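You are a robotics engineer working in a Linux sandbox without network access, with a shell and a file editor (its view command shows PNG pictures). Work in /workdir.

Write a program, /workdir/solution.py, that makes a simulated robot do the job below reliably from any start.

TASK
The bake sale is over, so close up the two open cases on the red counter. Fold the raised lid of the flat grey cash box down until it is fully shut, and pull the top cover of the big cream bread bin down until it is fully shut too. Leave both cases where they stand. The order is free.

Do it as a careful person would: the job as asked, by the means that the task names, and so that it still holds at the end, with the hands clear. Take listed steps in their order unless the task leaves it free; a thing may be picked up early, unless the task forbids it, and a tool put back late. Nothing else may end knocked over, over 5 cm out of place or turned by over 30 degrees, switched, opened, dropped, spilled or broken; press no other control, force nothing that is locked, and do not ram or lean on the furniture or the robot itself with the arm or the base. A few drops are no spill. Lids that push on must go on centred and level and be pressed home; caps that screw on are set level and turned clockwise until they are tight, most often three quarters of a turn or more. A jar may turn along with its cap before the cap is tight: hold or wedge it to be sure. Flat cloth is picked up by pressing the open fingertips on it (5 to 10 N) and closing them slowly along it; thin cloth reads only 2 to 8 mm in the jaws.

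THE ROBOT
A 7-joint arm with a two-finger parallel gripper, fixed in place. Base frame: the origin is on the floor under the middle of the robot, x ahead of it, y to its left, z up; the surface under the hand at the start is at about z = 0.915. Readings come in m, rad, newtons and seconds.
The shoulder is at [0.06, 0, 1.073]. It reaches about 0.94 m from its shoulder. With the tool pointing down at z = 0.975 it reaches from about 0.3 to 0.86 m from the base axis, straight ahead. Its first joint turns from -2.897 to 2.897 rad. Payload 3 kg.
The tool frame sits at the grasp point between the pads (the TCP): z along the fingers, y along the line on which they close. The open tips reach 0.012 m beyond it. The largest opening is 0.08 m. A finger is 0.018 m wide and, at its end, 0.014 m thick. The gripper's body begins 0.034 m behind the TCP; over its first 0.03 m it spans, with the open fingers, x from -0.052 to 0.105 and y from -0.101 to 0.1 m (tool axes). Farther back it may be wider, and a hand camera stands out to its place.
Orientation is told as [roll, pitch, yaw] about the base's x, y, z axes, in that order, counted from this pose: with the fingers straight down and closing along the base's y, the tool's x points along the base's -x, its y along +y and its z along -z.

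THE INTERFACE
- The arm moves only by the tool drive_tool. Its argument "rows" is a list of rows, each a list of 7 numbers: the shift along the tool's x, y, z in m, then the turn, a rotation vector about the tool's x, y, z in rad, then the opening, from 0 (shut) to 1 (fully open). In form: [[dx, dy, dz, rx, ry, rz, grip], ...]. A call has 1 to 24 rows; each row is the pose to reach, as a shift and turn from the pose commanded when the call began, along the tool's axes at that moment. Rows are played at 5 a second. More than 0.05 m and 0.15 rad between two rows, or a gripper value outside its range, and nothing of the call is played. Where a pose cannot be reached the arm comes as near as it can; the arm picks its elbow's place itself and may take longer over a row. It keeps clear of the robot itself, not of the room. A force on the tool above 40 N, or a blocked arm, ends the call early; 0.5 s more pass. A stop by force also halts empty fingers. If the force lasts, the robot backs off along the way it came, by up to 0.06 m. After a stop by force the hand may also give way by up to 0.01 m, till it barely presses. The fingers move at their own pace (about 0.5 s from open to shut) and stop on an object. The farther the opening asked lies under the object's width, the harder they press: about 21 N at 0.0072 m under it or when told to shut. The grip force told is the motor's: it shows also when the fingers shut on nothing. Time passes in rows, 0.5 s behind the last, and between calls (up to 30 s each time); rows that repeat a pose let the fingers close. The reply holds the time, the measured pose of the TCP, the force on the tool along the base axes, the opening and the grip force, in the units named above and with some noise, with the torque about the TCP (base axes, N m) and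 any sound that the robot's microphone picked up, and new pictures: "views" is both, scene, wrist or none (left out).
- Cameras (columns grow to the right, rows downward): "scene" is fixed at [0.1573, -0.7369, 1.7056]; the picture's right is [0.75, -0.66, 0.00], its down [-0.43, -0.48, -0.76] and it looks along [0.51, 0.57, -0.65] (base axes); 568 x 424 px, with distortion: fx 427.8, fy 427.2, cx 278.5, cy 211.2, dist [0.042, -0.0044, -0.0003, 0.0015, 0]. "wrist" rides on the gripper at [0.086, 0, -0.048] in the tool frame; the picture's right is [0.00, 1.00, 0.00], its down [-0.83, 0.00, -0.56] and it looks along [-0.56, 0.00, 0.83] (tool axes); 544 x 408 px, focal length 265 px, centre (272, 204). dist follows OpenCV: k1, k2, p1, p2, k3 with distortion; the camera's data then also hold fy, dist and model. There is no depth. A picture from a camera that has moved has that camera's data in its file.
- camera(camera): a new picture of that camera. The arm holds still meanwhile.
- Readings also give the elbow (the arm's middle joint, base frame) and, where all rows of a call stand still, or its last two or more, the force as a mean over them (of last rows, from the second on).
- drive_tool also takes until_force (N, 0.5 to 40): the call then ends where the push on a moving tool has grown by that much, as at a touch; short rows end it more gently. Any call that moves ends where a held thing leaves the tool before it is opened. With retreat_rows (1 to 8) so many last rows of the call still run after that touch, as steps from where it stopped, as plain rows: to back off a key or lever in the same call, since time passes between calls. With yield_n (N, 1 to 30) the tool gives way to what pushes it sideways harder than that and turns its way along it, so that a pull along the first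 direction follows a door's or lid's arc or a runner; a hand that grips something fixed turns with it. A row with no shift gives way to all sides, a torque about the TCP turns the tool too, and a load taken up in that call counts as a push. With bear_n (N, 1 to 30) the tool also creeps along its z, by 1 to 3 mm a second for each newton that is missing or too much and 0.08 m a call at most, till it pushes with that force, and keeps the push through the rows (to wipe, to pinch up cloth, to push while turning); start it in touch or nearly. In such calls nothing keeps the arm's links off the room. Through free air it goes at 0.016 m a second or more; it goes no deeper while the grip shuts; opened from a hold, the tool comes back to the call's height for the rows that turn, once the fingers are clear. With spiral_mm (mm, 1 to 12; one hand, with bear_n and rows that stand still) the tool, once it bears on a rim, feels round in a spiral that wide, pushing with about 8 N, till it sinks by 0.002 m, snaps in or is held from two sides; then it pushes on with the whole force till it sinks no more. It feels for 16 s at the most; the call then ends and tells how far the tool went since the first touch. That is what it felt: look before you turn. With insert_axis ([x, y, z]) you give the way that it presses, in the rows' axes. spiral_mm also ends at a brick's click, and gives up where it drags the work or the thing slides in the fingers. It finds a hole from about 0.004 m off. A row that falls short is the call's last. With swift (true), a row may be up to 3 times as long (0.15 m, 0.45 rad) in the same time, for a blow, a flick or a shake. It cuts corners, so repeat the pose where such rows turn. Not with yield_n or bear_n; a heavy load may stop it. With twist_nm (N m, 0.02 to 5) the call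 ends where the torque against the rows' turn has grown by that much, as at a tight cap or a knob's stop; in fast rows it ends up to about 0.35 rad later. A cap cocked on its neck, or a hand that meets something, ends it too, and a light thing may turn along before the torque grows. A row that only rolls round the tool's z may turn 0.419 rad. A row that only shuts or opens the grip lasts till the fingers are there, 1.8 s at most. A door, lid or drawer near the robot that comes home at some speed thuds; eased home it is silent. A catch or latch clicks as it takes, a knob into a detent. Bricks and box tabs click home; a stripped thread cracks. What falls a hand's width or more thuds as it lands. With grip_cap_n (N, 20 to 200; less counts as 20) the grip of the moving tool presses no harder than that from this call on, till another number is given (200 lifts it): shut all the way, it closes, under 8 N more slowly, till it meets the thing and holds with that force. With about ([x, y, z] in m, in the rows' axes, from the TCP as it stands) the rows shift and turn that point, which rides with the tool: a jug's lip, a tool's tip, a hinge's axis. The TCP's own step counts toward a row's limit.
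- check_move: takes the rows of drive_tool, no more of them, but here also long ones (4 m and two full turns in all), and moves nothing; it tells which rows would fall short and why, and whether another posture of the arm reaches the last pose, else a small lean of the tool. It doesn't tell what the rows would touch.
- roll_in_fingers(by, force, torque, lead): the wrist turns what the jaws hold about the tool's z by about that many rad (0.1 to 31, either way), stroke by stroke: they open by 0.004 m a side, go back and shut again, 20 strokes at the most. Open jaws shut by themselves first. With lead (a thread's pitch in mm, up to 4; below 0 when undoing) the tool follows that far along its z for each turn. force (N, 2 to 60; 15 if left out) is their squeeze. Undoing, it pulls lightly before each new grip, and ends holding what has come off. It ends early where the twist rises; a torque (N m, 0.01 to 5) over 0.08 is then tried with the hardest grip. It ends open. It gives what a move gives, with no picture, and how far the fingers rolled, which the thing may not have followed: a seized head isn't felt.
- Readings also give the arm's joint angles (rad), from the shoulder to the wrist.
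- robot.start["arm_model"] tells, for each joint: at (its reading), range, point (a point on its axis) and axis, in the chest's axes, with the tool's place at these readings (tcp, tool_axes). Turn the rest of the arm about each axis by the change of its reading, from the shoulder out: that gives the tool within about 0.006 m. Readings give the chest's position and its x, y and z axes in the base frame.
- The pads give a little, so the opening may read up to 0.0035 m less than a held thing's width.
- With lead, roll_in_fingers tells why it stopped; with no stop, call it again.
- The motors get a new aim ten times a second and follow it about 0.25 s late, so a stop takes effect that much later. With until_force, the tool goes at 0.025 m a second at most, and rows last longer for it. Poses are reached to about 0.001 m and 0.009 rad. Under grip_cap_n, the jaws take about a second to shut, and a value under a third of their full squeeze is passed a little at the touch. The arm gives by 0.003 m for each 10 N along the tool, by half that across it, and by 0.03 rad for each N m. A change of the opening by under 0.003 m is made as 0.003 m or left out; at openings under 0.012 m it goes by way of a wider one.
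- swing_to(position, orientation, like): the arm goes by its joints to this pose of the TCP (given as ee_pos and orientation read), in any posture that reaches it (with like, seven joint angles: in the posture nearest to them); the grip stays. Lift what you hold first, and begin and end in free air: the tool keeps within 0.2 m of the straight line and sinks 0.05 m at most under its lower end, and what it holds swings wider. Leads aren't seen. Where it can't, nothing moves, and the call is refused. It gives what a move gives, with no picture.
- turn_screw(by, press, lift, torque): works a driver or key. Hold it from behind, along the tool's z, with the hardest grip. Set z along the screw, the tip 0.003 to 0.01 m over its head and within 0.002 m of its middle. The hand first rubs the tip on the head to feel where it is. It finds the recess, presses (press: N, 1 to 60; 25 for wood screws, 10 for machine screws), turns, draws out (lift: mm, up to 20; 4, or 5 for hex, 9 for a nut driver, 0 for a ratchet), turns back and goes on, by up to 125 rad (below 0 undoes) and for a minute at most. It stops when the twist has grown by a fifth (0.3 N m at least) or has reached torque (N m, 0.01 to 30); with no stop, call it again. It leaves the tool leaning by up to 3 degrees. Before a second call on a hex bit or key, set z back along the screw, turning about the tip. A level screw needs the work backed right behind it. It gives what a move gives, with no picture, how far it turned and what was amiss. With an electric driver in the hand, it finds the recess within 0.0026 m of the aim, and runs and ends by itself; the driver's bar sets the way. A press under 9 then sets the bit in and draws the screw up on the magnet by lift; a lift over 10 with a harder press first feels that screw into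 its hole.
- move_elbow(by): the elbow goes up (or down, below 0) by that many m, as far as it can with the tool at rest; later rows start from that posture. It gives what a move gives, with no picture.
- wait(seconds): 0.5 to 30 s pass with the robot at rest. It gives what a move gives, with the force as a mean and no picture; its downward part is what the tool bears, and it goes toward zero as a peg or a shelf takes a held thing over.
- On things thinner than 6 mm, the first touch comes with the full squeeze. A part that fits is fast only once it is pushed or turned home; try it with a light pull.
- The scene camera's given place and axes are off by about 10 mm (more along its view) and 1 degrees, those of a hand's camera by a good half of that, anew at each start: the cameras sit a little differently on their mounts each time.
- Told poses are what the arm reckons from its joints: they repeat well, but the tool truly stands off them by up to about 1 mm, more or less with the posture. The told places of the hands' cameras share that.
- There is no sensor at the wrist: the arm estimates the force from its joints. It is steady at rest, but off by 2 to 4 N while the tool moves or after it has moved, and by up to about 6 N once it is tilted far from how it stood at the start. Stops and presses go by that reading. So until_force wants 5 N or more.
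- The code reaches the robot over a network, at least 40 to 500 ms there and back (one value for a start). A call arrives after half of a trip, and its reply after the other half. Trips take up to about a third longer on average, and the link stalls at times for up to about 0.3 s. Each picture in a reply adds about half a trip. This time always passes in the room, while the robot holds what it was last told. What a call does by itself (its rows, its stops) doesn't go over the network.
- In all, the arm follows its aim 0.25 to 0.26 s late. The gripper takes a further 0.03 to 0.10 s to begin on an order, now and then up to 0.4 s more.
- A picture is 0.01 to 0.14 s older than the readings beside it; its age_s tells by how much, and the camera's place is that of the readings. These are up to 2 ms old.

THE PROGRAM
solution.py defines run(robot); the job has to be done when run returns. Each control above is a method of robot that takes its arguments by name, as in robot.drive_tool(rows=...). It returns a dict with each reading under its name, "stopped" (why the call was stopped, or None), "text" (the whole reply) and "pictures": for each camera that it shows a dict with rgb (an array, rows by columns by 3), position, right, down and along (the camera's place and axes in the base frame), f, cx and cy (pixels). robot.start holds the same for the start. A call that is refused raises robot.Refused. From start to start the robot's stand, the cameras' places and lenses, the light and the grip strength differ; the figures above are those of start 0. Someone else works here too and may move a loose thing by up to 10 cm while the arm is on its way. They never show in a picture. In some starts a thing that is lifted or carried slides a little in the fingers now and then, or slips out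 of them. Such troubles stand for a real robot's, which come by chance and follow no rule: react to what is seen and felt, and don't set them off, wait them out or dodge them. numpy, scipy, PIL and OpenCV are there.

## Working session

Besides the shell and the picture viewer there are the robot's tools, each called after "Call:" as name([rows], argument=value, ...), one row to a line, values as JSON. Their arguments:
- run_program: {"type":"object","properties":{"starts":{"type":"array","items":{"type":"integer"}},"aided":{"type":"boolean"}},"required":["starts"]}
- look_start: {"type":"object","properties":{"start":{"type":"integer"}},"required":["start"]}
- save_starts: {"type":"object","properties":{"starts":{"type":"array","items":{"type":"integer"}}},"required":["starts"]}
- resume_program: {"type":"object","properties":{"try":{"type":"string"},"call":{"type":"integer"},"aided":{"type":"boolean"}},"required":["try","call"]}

Start 0 reads:
time_s: 0.0
ee_pos: [0.3446, -0.3017, 1.3642]
orientation: [0.0, 0.0, 0.0]
force: [0.0, 0.0, 0.0]
ft_torque: [0.0, 0.0, 0.0]
width: 0.0801
gripper_force: 0.0
joint angles: [-0.283, -0.37, -0.382, 1.658, -0.14, 1.826, -0.677]
elbow: [0.01, -0.018, 1.395]
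chest position: [-0.0, -0.0002, 1.0731]
chest axes: [[1.0, -0.0004, 0.0], [0.0004, 1.0, 0.0], [0.0, 0.0, 1.0]]
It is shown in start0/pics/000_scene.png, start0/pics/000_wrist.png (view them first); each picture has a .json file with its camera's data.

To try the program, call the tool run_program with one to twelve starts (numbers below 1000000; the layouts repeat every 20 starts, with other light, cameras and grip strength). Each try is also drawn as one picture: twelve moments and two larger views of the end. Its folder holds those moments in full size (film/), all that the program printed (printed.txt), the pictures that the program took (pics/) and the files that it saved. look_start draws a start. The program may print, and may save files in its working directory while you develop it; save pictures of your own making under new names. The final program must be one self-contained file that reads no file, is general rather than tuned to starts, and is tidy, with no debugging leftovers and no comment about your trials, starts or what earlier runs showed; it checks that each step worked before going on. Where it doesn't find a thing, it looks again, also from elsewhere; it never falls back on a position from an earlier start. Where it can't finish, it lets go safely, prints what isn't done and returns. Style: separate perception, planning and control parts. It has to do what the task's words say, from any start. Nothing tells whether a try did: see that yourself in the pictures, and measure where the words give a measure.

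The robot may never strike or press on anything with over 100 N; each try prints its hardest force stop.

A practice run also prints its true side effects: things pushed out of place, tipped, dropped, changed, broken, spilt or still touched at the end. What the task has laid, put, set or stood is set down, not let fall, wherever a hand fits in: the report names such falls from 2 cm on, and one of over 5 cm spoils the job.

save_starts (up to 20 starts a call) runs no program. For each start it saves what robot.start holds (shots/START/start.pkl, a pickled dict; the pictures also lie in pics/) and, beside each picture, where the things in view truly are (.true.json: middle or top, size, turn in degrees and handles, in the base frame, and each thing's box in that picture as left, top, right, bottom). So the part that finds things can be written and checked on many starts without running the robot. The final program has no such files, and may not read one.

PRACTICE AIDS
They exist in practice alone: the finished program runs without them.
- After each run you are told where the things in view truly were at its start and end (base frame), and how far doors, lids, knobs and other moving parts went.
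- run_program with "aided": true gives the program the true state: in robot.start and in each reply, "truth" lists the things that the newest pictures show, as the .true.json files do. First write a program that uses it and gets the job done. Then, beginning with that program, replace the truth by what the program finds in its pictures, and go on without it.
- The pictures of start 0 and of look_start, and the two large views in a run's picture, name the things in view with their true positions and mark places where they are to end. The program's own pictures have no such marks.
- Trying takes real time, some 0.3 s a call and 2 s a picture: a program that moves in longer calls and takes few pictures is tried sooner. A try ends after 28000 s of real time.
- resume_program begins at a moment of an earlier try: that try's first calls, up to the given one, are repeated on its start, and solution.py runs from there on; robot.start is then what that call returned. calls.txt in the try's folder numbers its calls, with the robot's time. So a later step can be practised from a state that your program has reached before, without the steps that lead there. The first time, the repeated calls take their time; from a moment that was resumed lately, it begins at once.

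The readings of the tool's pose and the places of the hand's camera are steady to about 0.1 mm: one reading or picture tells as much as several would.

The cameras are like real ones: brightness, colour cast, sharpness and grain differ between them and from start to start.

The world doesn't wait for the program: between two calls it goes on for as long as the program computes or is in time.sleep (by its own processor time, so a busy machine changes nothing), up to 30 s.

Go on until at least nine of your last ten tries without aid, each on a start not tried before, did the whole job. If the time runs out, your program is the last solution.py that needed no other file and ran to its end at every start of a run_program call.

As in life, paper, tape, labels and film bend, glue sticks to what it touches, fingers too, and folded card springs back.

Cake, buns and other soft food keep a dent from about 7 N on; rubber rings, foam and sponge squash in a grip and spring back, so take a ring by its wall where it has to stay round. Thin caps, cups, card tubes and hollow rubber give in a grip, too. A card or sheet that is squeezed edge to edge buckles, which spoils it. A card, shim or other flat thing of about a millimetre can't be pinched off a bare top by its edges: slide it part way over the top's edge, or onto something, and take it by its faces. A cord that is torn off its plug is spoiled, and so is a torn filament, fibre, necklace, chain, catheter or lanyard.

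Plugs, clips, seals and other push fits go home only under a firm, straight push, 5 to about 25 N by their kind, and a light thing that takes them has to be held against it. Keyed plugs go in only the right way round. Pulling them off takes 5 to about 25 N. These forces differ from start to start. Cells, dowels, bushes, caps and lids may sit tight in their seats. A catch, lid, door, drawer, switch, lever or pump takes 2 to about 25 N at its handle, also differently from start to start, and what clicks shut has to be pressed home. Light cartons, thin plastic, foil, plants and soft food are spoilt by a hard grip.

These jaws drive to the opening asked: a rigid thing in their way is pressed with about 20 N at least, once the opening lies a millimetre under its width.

```bash
cd /workdir; ls -laR . | head -50; cat start0/pics/*.json
```

```text
.:
total 16
drwxr-xr-x  4 agent agent 4096 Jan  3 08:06 .
drwxr-xr-x 22 root  root  4096 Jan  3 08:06 ..
drwxr-xr-x  2 agent agent 4096 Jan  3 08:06 pics
drwxr-xr-x  3 agent agent 4096 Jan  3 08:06 start0

./pics:
total 8
drwxr-xr-x 2 agent agent 4096 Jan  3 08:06 .
drwxr-xr-x 4 agent agent 4096 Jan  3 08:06 ..

./start0:
total 12
drwxr-xr-x 3 agent agent 4096 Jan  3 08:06 .
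drwxr-xr-x 4 agent agent 4096 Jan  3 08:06 ..
drwxr-xr-x 2 agent agent 4096 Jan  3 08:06 pics

./start0/pics:
total 700
drwxr-xr-x 2 agent agent   4096 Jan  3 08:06 .
drwxr-xr-x 3 agent agent   4096 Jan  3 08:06 ..
-rw-r--r-- 1 agent agent    274 Jan  1  1970 000_scene.json
-rw-r--r-- 1 agent agent 387154 Jan  1  1970 000_scene.png
-rw-r--r-- 1 agent agent    198 Jan  1  1970 000_wrist.json
-rw-r--r-- 1 agent agent 310083 Jan  1  1970 000_wrist.png
{"position": [0.1573, -0.7369, 1.7056], "right": [0.7477, -0.664, 0.0], "down": [-0.4297, -0.4839, -0.7623], "along": [0.5062, 0.57, -0.6472], "f": 427.8, "cx": 278.5, "cy": 211.2, "fy": 427.2, "dist": [0.042, -0.0044, -0.0003, 0.0015, 0], "model": "radial", "age_s": 0.019}{"position": [0.2596, -0.3011, 1.4123], "right": [0.0011, 1.0, -0.0003], "down": [0.8276, -0.0007, 0.5614], "along": [0.5614, -0.0009, -0.8276], "f": 264.9, "cx": 272.0, "cy": 204.0, "age_s": 0.019}
```

View /workdir/start0/pics/000_scene.png

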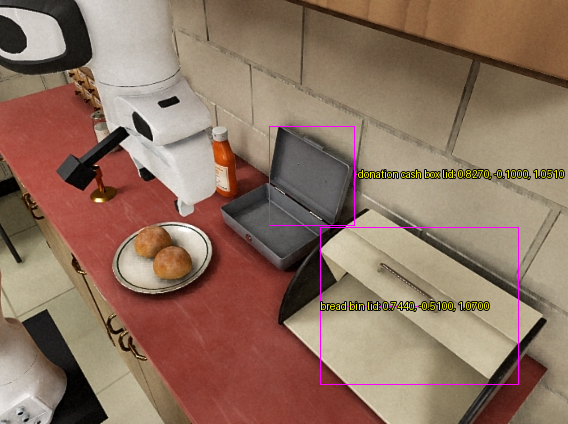

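View /workdir/start0/pics/000_wrist.png

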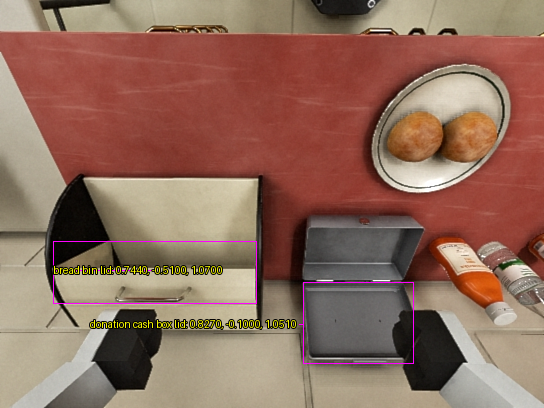

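Call:
save_starts(starts=[0,1,2,3,4,5,6,7,8,9,10,11,12,13,14,15,16,17,18,19])

```text
shots/0: start.pkl, pics/000_scene.true.json, pics/000_wrist.true.json
shots/1: start.pkl, pics/000_scene.true.json, pics/000_wrist.true.json
shots/2: start.pkl, pics/000_scene.true.json, pics/000_wrist.true.json
shots/3: start.pkl, pics/000_scene.true.json, pics/000_wrist.true.json
shots/4: start.pkl, pics/000_scene.true.json, pics/000_wrist.true.json
shots/5: start.pkl, pics/000_scene.true.json, pics/000_wrist.true.json
shots/6: start.pkl, pics/000_scene.true.json, pics/000_wrist.true.json
shots/7: start.pkl, pics/000_scene.true.json, pics/000_wrist.true.json
shots/8: start.pkl, pics/000_scene.true.json, pics/000_wrist.true.json
shots/9: start.pkl, pics/000_scene.true.json, pics/000_wrist.true.json
shots/10: start.pkl, pics/000_scene.true.json, pics/000_wrist.true.json
shots/11: start.pkl, pics/000_scene.true.json, pics/000_wrist.true.json
shots/12: start.pkl, pics/000_scene.true.json, pics/000_wrist.true.json
shots/13: start.pkl, pics/000_scene.true.json, pics/000_wrist.true.json
shots/14: start.pkl, pics/000_scene.true.json, pics/000_wrist.true.json
shots/15: start.pkl, pics/000_scene.true.json, pics/000_wrist.true.json
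shots/16: start.pkl, pics/000_scene.true.json, pics/000_wrist.true.json
shots/17: start.pkl, pics/000_scene.true.json, pics/000_wrist.true.json
shots/18: start.pkl, pics/000_scene.true.json, pics/000_wrist.true.json
shots/19: start.pkl, pics/000_scene.true.json, pics/000_wrist.true.json
```

```bash
cd /workdir; ls -R shots/0; cat shots/0/pics/*.true.json; echo; python3 -c "
import pickle
d=pickle.load(open('shots/0/start.pkl','rb'))
for k,v in d.items():
    if k=='pictures':
        for c,p in v.items():
            print(c,{a:(b if a!='rgb' else b.shape) for a,b in p.items()})
    else: print(k,v)
"; nproc; free -g; python3 -V; pip list 2>/dev/null
```

```text
shots/0:
pics
start.pkl

shots/0/pics:
000_scene.json
000_scene.png
000_scene.true.json
000_wrist.json
000_wrist.png
000_wrist.true.json
{"time_s": 0.0, "things": [{"name": "donation cash box lid", "centre": [0.827, -0.1, 1.051], "handles": [[0.831, -0.1, 1.137]], "moves": "turns", "axis": [0.0, 1.0, 0.0], "pivot": [0.786, -0.1, 0.969], "now": 102.9, "shut_open": [0.0, 105.0], "box": [269, 126, 354, 225]}, {"name": "bread bin lid", "centre": [0.744, -0.51, 1.07], "handles": [[0.649, -0.51, 1.125]], "moves": "turns", "axis": [0.0, 1.0, 0.0], "pivot": [0.695, -0.51, 0.925], "now": 65.0, "shut_open": [0.0, 78.0], "box": [320, 227, 518, 384]}]}{"time_s": 0.0, "things": [{"name": "donation cash box lid", "centre": [0.827, -0.1, 1.051], "handles": [[0.831, -0.1, 1.137]], "moves": "turns", "axis": [0.0, 1.0, 0.0], "pivot": [0.786, -0.1, 0.969], "now": 102.9, "shut_open": [0.0, 105.0], "box": [303, 282, 413, 363]}, {"name": "bread bin lid", "centre": [0.744, -0.51, 1.07], "handles": [[0.649, -0.51, 1.125]], "moves": "turns", "axis": [0.0, 1.0, 0.0], "pivot": [0.695, -0.51, 0.925], "now": 65.0, "shut_open": [0.0, 78.0],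 "box": [53, 241, 256, 303]}]}
stopped None
text time_s: 0.0
ee_pos: [0.3446, -0.3017, 1.3642]
orientation: [0.0, 0.0, 0.0]
force: [0.0, 0.0, 0.0]
ft_torque: [0.0, 0.0, 0.0]
width: 0.0801
gripper_force: 0.0
joint angles: [-0.283, -0.37, -0.382, 1.658, -0.14, 1.826, -0.677]
elbow: [0.01, -0.018, 1.395]
chest position: [-0.0, -0.0002, 1.0731]
chest axes: [[1.0, -0.0004, 0.0], [0.0004, 1.0, 0.0], [0.0, 0.0, 1.0]]
time_s 0.0
ee_pos [0.3446, -0.3017, 1.3642]
orientation [0.0, 0.0, 0.0]
force [0.0, 0.0, 0.0]
ft_torque [0.0, 0.0, 0.0]
width 0.0801
gripper_force 0.0
joint angles [-0.283, -0.37, -0.382, 1.658, -0.14, 1.826, -0.677]
elbow [0.01, -0.018, 1.395]
chest position [-0.0, -0.0002, 1.0731]
chest axes [[1.0, -0.0004, 0.0], [0.0004, 1.0, 0.0], [0.0, 0.0, 1.0]]
scene {'position': array([ 0.1573, -0.7369,  1.7056]), 'right': array([ 0.7477, -0.664 ,  0.    ]), 'down': array([-0.4297, -0.4839, -0.7623]), 'along': array([ 0.5062,  0.57  , -0.6472]), 'f': 427.8, 'cx': 278.5, 'cy': 211.2, 'fy': 427.2, 'dist': array([ 0.042 , -0.0044, -0.0003,  0.0015,  0.    ]), 'model': 'radial', 'age_s': 0.019, 'rgb': (424, 568, 3)}
wrist {'position': array([ 0.2596, -0.3011,  1.4123]), 'right': array([ 1.1e-03,  1.0e+00, -3.0e-04]), 'down': array([ 8.276e-01, -7.000e-04,  5.614e-01]), 'along': array([ 0.5614, -0.0009, -0.8276]), 'f': 264.9, 'cx': 272.0, 'cy': 204.0, 'age_s': 0.019, 'rgb': (408, 544, 3)}
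arm_model {'at': [-0.28292, -0.37018, -0.38258, 1.65876, -0.14032, 1.82631, -0.67736], 'range': [[-2.86234, 2.86234], [-1.72788, 1.72788], [-2.86234, 2.86234], [0.10472, 3.03687], [-2.86234, 2.86234], [-0.57596, 3.12414], [-3.64774, 2.07694]], 'point': [[0.06, 0.0, 0.0], [0.06, 0.0, 0.0], [-0.0498, 0.0319, 0.2946], [0.0102, -0.0176, 0.3223], [0.2764, -0.2465, 0.4983], [0.2764, -0.2465, 0.4983], [0.3449, -0.3017, 0.3912]], 'axis': [[0.0, 0.0, 1.0], [0.2792, 0.9602, 0.0], [-0.3474, 0.101, 0.9323], [0.5932, 0.7937, 0.135], [0.754, -0.6065, 0.2524], [0.6268, 0.7792, -0.0003], [-0.0004, 0.0, -1.0]], 'slides': [False, False, False, False, False, False, False], 'tcp': [0.3449, -0.3017, 0.2912], 'tool_axes': [[-1.0, 0.0001, 0.0004], [0.0001, 1.0, 0.0], [-0.0004, 0.0, -1.0]]}
2
               total        used        free      shared  buff/cache   available
Mem:               3           0           3           0           0           3
Swap:              0           0           0
Python 3.13.15
```

```bash
cd /workdir; python3 -c "
import pickle,json,numpy as np,cv2,scipy
print(np.__version__,cv2.__version__,scipy.__version__)
S=[];W=[]
for s in range(20):
    d=pickle.load(open(f'shots/{s}/start.pkl','rb'))
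    print(s,d['ee_pos'],d['orientation'],d['chest position'],d['pictures']['scene']['position'],d['pictures']['scene']['along'],d['pictures']['scene']['f'],d['pictures']['scene']['rgb'].shape,d['pictures']['wrist']['f'],d['pictures']['wrist']['rgb'].shape)
    seen={}
    for c in ['scene','wrist']:
        for t in json.load(open(f'shots/{s}/pics/000_{c}.true.json'))['things']:
            seen.setdefault(t['name'],[t,[]])[1].append(c)
    for n,(t,c) in seen.items():
        print('    ',n,t['centre'],t.get('handles'),t.get('axis'),t.get('pivot'),t.get('now'),t.get('shut_open'),c)
    for L,c in ((S,'scene'),(W,'wrist')):
        im=cv2.resize(d['pictures'][c]['rgb'][:,:,::-1],(480,360)).copy()
        cv2.putText(im,str(s),(5,25),0,0.9,(0,255,0),2);L.append(im)
for n,L in (('S',S),('W',W)):
    cv2.imwrite(f'pics/all_{n}.jpg',np.vstack([np.hstack(L[i*4:i*4+4]) for i in range(5)]))
"
```

```text
2.3.5 4.12.0 1.16.1
0 [0.3446, -0.3017, 1.3642] [0.0, 0.0, 0.0] [-0.0, -0.0002, 1.0731] [ 0.1573 -0.7369  1.7056] [ 0.5062  0.57   -0.6472] 427.8 (424, 568, 3) 264.9 (408, 544, 3)
     donation cash box lid [0.827, -0.1, 1.051] [[0.831, -0.1, 1.137]] [0.0, 1.0, 0.0] [0.786, -0.1, 0.969] 102.9 [0.0, 105.0] ['scene', 'wrist']
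     bread bin lid [0.744, -0.51, 1.07] [[0.649, -0.51, 1.125]] [0.0, 1.0, 0.0] [0.695, -0.51, 0.925] 65.0 [0.0, 78.0] ['scene', 'wrist']
1 [-0.0623, 0.4811, 1.2485] [0.0, 0.0, 0.0] [0.0001, 0.0001, 1.0729] [0.5252 0.2178 1.8493] [-0.3954  0.3958 -0.8289] 440.0 (424, 568, 3) 264.9 (408, 544, 3)
     donation cash box lid [0.0, 0.827, 1.051] [[0.0, 0.831, 1.137]] [-1.0, 0.0, 0.0] [0.0, 0.786, 0.969] 102.9 [0.0, 105.0] ['scene', 'wrist']
     bread bin lid [0.41, 0.744, 1.07] [[0.41, 0.649, 1.125]] [-1.0, 0.0, 0.0] [0.41, 0.695, 0.925] 65.0 [0.0, 78.0] ['scene', 'wrist']
     bread roll [-0.054, 0.43, 0.949] None None None None None ['scene', 'scene', 'wrist', 'wrist']
     burger sauce bottle flip lid [-0.23, 0.71, 1.115] [[-0.23, 0.688, 1.112]] [-1.0, 0.0, 0.0] [-0.23, 0.73, 1.112] -0.0 [0.0, 150.0] ['scene', 'wrist']
     dinner plate [-0.1, 0.43, 0.928] None None None None None ['scene', 'wrist']
     burger sauce bottle [-0.23, 0.71, 1.013] None None None None None ['scene', 'wrist']
     donation cash box [0.0, 0.7, 0.941] None None None None None ['scene', 'wrist']
2 [0.5296, 0.096, 1.3366] [0.0, 0.0, 0.0] [-0.0002, 0.0, 1.0731] [ 0.6997 -0.391   1.6796] [-0.165   0.7655 -0.6219] 430.6 (424, 568, 3) 264.9 (408, 544, 3)
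     donation cash box lid [0.62, 0.55, 1.051] [[0.623, 0.552, 1.137]] [-0.71, 0.71, 0.0] [0.591, 0.52, 0.969] 102.9 [0.0, 105.0] ['scene', 'wrist']
     bread bin lid [0.851, 0.201, 1.07] [[0.784, 0.133, 1.125]] [-0.71, 0.71, 0.0] [0.817, 0.166, 0.925] 65.0 [0.0, 78.0] ['scene', 'wrist']
3 [0.246, -0.3132, 1.3669] [0.0, 0.0, 0.0] [-0.0002, -0.0, 1.073] [ 0.3424 -0.7555  1.8   ] [ 0.2683  0.5774 -0.7711] 450.4 (424, 568, 3) 264.9 (408, 544, 3)
     donation cash box lid [0.827, -0.1, 1.051] [[0.831, -0.1, 1.137]] [0.0, 1.0, 0.0] [0.786, -0.1, 0.969] 102.9 [0.0, 105.0] ['scene', 'wrist']
     bread bin lid [0.744, -0.51, 1.07] [[0.649, -0.51, 1.125]] [0.0, 1.0, 0.0] [0.695, -0.51, 0.925] 65.0 [0.0, 78.0] ['scene', 'wrist']
4 [0.4063, -0.3431, 1.2772] [0.0, 0.002, -0.002] [0.0, -0.0001, 1.073] [ 0.6435 -0.8571  1.6198] [-0.1622  0.7955 -0.5839] 509.3 (424, 568, 3) 264.9 (408, 544, 3)
     donation cash box lid [0.827, 0.0, 1.051] [[0.831, 0.0, 1.137]] [0.0, 1.0, 0.0] [0.786, 0.0, 0.969] 102.9 [0.0, 105.0] ['scene', 'wrist']
     bread bin lid [0.744, -0.41, 1.07] [[0.649, -0.41, 1.125]] [0.0, 1.0, 0.0] [0.695, -0.41, 0.925] 65.0 [0.0, 78.0] ['scene', 'wrist']
     bread bin [0.651, -0.41, 1.007] None None None None None ['scene', 'wrist']
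5 [0.5084, 0.007, 1.2902] [0.0, -0.001, 0.0] [0.0, -0.0, 1.073] [ 1.1312 -0.1287  1.6033] [-0.7112  0.4236 -0.5611] 488.1 (424, 568, 3) 264.9 (408, 544, 3)
     donation cash box lid [0.62, 0.55, 1.051] [[0.623, 0.552, 1.137]] [-0.71, 0.71, 0.0] [0.591, 0.521, 0.969] 102.9 [0.0, 105.0] ['scene', 'wrist']
     bread bin lid [0.851, 0.201, 1.07] [[0.784, 0.134, 1.125]] [-0.71, 0.71, 0.0] [0.817, 0.166, 0.925] 65.0 [0.0, 78.0] ['scene', 'wrist']
6 [0.4509, -0.2784, 1.2874] [0.0, 0.0, -0.002] [-0.0002, 0.0, 1.0731] [ 0.2123 -1.0387  1.9707] [ 0.2741  0.6169 -0.7378] 562.8 (424, 568, 3) 264.9 (408, 544, 3)
     donation cash box lid [0.827, -0.1, 1.051] [[0.831, -0.1, 1.137]] [0.0, 1.0, 0.0] [0.786, -0.1, 0.969] 102.9 [0.0, 105.0] ['scene', 'wrist']
     bread bin lid [0.744, -0.51, 1.07] [[0.649, -0.51, 1.125]] [0.0, 1.0, 0.0] [0.695, -0.51, 0.925] 65.0 [0.0, 78.0] ['scene', 'wrist']
     bread roll [0.43, -0.047, 0.949] None None None None None ['scene', 'wrist']
7 [0.2757, 0.4156, 1.3747] [-0.002, 0.0, 0.0] [-0.0001, -0.0002, 1.0728] [-0.4     0.2563  1.7038] [ 0.6496  0.4331 -0.6249] 494.5 (424, 568, 3) 264.9 (408, 544, 3)
     donation cash box lid [0.0, 0.827, 1.051] [[0.0, 0.831, 1.137]] [-1.0, 0.0, 0.0] [0.0, 0.786, 0.969] 102.9 [0.0, 105.0] ['scene', 'wrist']
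     bread bin lid [0.41, 0.744, 1.07] [[0.41, 0.649, 1.125]] [-1.0, 0.0, 0.0] [0.41, 0.695, 0.925] 65.0 [0.0, 78.0] ['scene', 'wrist']
8 [0.4363, 0.1548, 1.3148] [0.0, 0.0, 0.0] [-0.0, 0.0001, 1.0731] [ 0.7581 -0.2774  1.7774] [-0.2434  0.6145 -0.7505] 455.9 (424, 568, 3) 264.9 (408, 544, 3)
     donation cash box lid [0.62, 0.55, 1.051] [[0.623, 0.552, 1.137]] [-0.71, 0.71, 0.0] [0.591, 0.52, 0.969] 102.9 [0.0, 105.0] ['scene', 'wrist']
     bread bin lid [0.851, 0.201, 1.07] [[0.784, 0.133, 1.125]] [-0.71, 0.71, 0.0] [0.817, 0.166, 0.925] 65.0 [0.0, 78.0] ['scene', 'wrist']
     bread roll [0.301, 0.307, 0.949] None None None None None ['scene', 'wrist']
9 [0.4007, 0.1317, 1.2785] [0.0, 0.002, 0.0] [0.0001, -0.0002, 1.0731] [ 0.2104 -0.7126  1.7304] [ 0.4596  0.5566 -0.6921] 409.2 (424, 568, 3) 264.9 (408, 544, 3)
     donation cash box lid [0.827, -0.1, 1.051] [[0.831, -0.1, 1.137]] [0.0, 1.0, 0.0] [0.786, -0.1, 0.969] 102.9 [0.0, 105.0] ['scene', 'wrist']
     bread bin lid [0.744, -0.51, 1.07] [[0.649, -0.51, 1.125]] [0.0, 1.0, 0.0] [0.695, -0.51, 0.925] 65.0 [0.0, 78.0] ['scene', 'wrist']
     bread roll [0.43, 0.046, 0.949] None None None None None ['scene', 'scene', 'wrist', 'wrist']
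     burger sauce bottle flip lid [0.71, 0.13, 1.115] [[0.688, 0.13, 1.112]] [0.0, 1.0, 0.0] [0.73, 0.13, 1.112] -0.0 [0.0, 150.0] ['scene', 'wrist']
     dinner plate [0.43, 0.0, 0.928] None None None None None ['scene', 'wrist']
     lid [0.73, 0.25, 1.125] None None None None None ['scene', 'wrist']
     brass candlestick [0.43, 0.35, 0.962] None None None None None ['scene', 'wrist']
     burger sauce bottle [0.71, 0.13, 1.013] None None None None None ['scene', 'wrist']
     water bottle [0.73, 0.25, 1.021] None None None None None ['scene', 'wrist']
10 [0.26, 0.4028, 1.3672] [0.002, 0.0, 0.0] [-0.0001, 0.0001, 1.0732] [-0.5153  0.3334  1.5888] [ 0.819   0.302  -0.4879] 536.4 (424, 568, 3) 264.9 (408, 544, 3)
     donation cash box lid [0.0, 0.827, 1.051] [[0.0, 0.831, 1.137]] [-1.0, 0.0, 0.0] [0.0, 0.786, 0.969] 102.9 [0.0, 105.0] ['scene', 'wrist']
     bread bin lid [0.41, 0.744, 1.07] [[0.41, 0.649, 1.125]] [-1.0, 0.0, 0.0] [0.41, 0.695, 0.925] 65.0 [0.0, 78.0] ['scene', 'wrist']
11 [0.2654, 0.4042, 1.2768] [0.0, 0.0, 0.0] [-0.0001, -0.0002, 1.0728] [ 0.9824 -0.2543  1.5905] [-0.5816  0.5798 -0.5706] 433.7 (424, 568, 3) 264.9 (408, 544, 3)
     donation cash box lid [0.62, 0.55, 1.051] [[0.623, 0.552, 1.137]] [-0.71, 0.71, 0.0] [0.591, 0.52, 0.969] 102.9 [0.0, 105.0] ['scene', 'wrist']
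     bread bin lid [0.851, 0.201, 1.07] [[0.784, 0.133, 1.125]] [-0.71, 0.71, 0.0] [0.817, 0.166, 0.925] 65.0 [0.0, 78.0] ['scene', 'wrist']
     burger sauce bottle flip lid [0.375, 0.629, 1.115] [[0.359, 0.614, 1.112]] [-0.71, 0.71, 0.0] [0.389, 0.643, 1.112] -0.0 [0.0, 150.0] ['scene', 'wrist']
     bread roll [0.236, 0.372, 0.949] None None None None None ['scene', 'scene', 'wrist', 'wrist']
     dinner plate [0.269, 0.339, 0.928] None None None None None ['scene', 'wrist']
     lid [0.304, 0.728, 1.125] None None None None None ['scene', 'wrist']
     burger sauce bottle [0.375, 0.629, 1.013] None None None None None ['scene', 'wrist']
     water bottle [0.304, 0.728, 1.021] None None None None None ['scene', 'wrist']
     donation cash box [0.53, 0.46, 0.941] None None None None None ['scene', 'wrist']
12 [0.4428, 0.0005, 1.3305] [0.0, 0.0, 0.0] [-0.0001, -0.0, 1.0728] [ 0.2645 -0.9107  1.5661] [ 0.3502  0.7808 -0.5174] 439.2 (424, 568, 3) 264.9 (408, 544, 3)
     donation cash box lid [0.827, -0.1, 1.051] [[0.831, -0.1, 1.137]] [0.0, 1.0, 0.0] [0.786, -0.1, 0.969] 102.9 [0.0, 105.0] ['scene', 'wrist']
     bread bin lid [0.744, -0.51, 1.07] [[0.649, -0.51, 1.125]] [0.0, 1.0, 0.0] [0.695, -0.51, 0.925] 65.0 [0.0, 78.0] ['scene', 'wrist']
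     burger sauce bottle flip lid [0.71, 0.13, 1.115] [[0.688, 0.13, 1.112]] [0.0, 1.0, 0.0] [0.73, 0.13, 1.112] -0.0 [0.0, 150.0] ['scene', 'wrist']
     bread roll [0.43, 0.046, 0.949] None None None None None ['scene', 'scene', 'wrist', 'wrist']
     dinner plate [0.43, 0.0, 0.928] None None None None None ['scene', 'wrist']
     lid [0.73, 0.25, 1.125] None None None None None ['scene', 'wrist']
     burger sauce bottle [0.71, 0.13, 1.013] None None None None None ['scene', 'wrist']
13 [-0.0326, 0.3837, 1.249] [0.0, 0.0, 0.0] [0.0001, -0.0, 1.073] [0.5825 0.2683 1.8387] [-0.4721  0.3481 -0.8099] 457.6 (424, 568, 3) 264.9 (408, 544, 3)
     donation cash box lid [0.0, 0.827, 1.051] [[0.0, 0.831, 1.137]] [-1.0, 0.0, 0.0] [0.0, 0.786, 0.969] 102.9 [0.0, 105.0] ['scene', 'wrist']
     bread bin lid [0.41, 0.744, 1.07] [[0.41, 0.649, 1.125]] [-1.0, 0.0, 0.0] [0.41, 0.695, 0.925] 65.0 [0.0, 78.0] ['scene', 'wrist']
     bread roll [-0.054, 0.43, 0.949] None None None None None ['scene', 'scene', 'wrist', 'wrist']
     dinner plate [-0.1, 0.43, 0.928] None None None None None ['scene', 'wrist']
     burger sauce bottle flip lid [-0.23, 0.71, 1.115] [[-0.23, 0.688, 1.112]] [-1.0, 0.0, 0.0] [-0.23, 0.73, 1.112] -0.0 [0.0, 150.0] ['scene', 'wrist']
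14 [0.4313, 0.0916, 1.277] [-0.005, 0.0, 0.0] [-0.0, 0.0001, 1.0729] [ 0.645  -0.2576  1.8244] [-0.0456  0.5942 -0.803 ] 457.6 (424, 568, 3) 264.9 (408, 544, 3)
     donation cash box lid [0.62, 0.55, 1.051] [[0.623, 0.552, 1.137]] [-0.71, 0.71, 0.0] [0.591, 0.52, 0.969] 102.9 [0.0, 105.0] ['scene', 'wrist']
     bread bin lid [0.851, 0.201, 1.07] [[0.784, 0.133, 1.125]] [-0.71, 0.71, 0.0] [0.817, 0.166, 0.925] 65.0 [0.0, 78.0] ['scene', 'wrist']
     bread roll [0.301, 0.307, 0.949] None None None None None ['scene', 'wrist']
15 [0.1563, 0.3965, 1.2865] [0.0, 0.0, 0.0] [-0.0002, 0.0002, 1.073] [0.7275 0.2283 1.6981] [-0.652   0.4168 -0.6334] 435.0 (424, 568, 3) 264.9 (408, 544, 3)
     donation cash box lid [0.0, 0.827, 1.051] [[0.0, 0.831, 1.137]] [-1.0, 0.0, 0.0] [0.0, 0.786, 0.969] 102.9 [0.0, 105.0] ['scene', 'wrist']
     bread bin lid [0.41, 0.744, 1.07] [[0.41, 0.649, 1.125]] [-1.0, 0.0, 0.0] [0.41, 0.695, 0.925] 65.0 [0.0, 78.0] ['scene', 'wrist']
     bread roll [-0.054, 0.43, 0.949] None None None None None ['scene', 'wrist']
     dinner plate [-0.1, 0.43, 0.928] None None None None None ['scene', 'wrist']
16 [0.4275, -0.1772, 1.3509] [0.0, 0.001, 0.0] [0.0002, -0.0, 1.0732] [-0.3575  0.7179  1.8623] [ 0.7212 -0.4288 -0.5441] 562.8 (424, 568, 3) 264.9 (408, 544, 3)
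     donation cash box lid [0.62, 0.55, 1.051] [[0.623, 0.552, 1.137]] [-0.71, 0.71, 0.0] [0.591, 0.52, 0.969] 102.9 [0.0, 105.0] ['scene', 'wrist']
     bread bin lid [0.851, 0.201, 1.07] [[0.784, 0.133, 1.125]] [-0.71, 0.71, 0.0] [0.817, 0.166, 0.925] 65.0 [0.0, 78.0] ['scene', 'wrist']
17 [0.5127, -0.0032, 1.308] [0.0, 0.0, 0.0] [-0.0001, -0.0001, 1.0731] [ 0.8035 -0.2592  1.7739] [-0.3174  0.5835 -0.7475] 450.9 (424, 568, 3) 264.9 (408, 544, 3)
     donation cash box lid [0.62, 0.55, 1.051] [[0.623, 0.552, 1.137]] [-0.71, 0.71, 0.0] [0.591, 0.52, 0.969] 102.9 [0.0, 105.0] ['scene', 'wrist']
     bread bin lid [0.851, 0.201, 1.07] [[0.784, 0.133, 1.125]] [-0.71, 0.71, 0.0] [0.817, 0.166, 0.925] 65.0 [0.0, 78.0] ['scene', 'wrist']
18 [0.3836, -0.1444, 1.3003] [-0.002, 0.0, 0.0] [0.0, 0.0, 1.073] [ 0.6372 -0.294   1.8603] [-0.0887  0.6048 -0.7914] 500.6 (424, 568, 3) 264.9 (408, 544, 3)
     donation cash box lid [0.62, 0.55, 1.051] [[0.623, 0.552, 1.137]] [-0.71, 0.71, 0.0] [0.591, 0.52, 0.969] 102.9 [0.0, 105.0] ['scene', 'wrist']
     bread bin lid [0.851, 0.201, 1.07] [[0.784, 0.133, 1.125]] [-0.71, 0.71, 0.0] [0.817, 0.166, 0.925] 65.0 [0.0, 78.0] ['scene', 'wrist']
19 [0.4238, 0.2365, 1.2853] [0.0, 0.0, 0.0] [0.0001, 0.0, 1.0731] [ 0.7328 -0.2974  1.7687] [-0.1996  0.641  -0.7411] 461.7 (424, 568, 3) 264.9 (408, 544, 3)
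     donation cash box lid [0.62, 0.55, 1.051] [[0.623, 0.552, 1.137]] [-0.71, 0.71, 0.0] [0.591, 0.52, 0.969] 102.9 [0.0, 105.0] ['scene', 'wrist']
     bread bin lid [0.851, 0.201, 1.07] [[0.784, 0.133, 1.125]] [-0.71, 0.71, 0.0] [0.817, 0.166, 0.925] 65.0 [0.0, 78.0] ['scene', 'wrist']
     bread roll [0.301, 0.307, 0.949] None None None None None ['scene', 'scene', 'wrist', 'wrist']
     dinner plate [0.269, 0.339, 0.928] None None None None None ['scene', 'wrist']
     burger sauce bottle flip lid [0.375, 0.629, 1.115] [[0.359, 0.614, 1.112]] [-0.71, 0.71, 0.0] [0.389, 0.643, 1.112] -0.0 [0.0, 150.0] ['scene', 'wrist']
     donation cash box [0.53, 0.46, 0.941] None None None None None ['scene', 'wrist']
```

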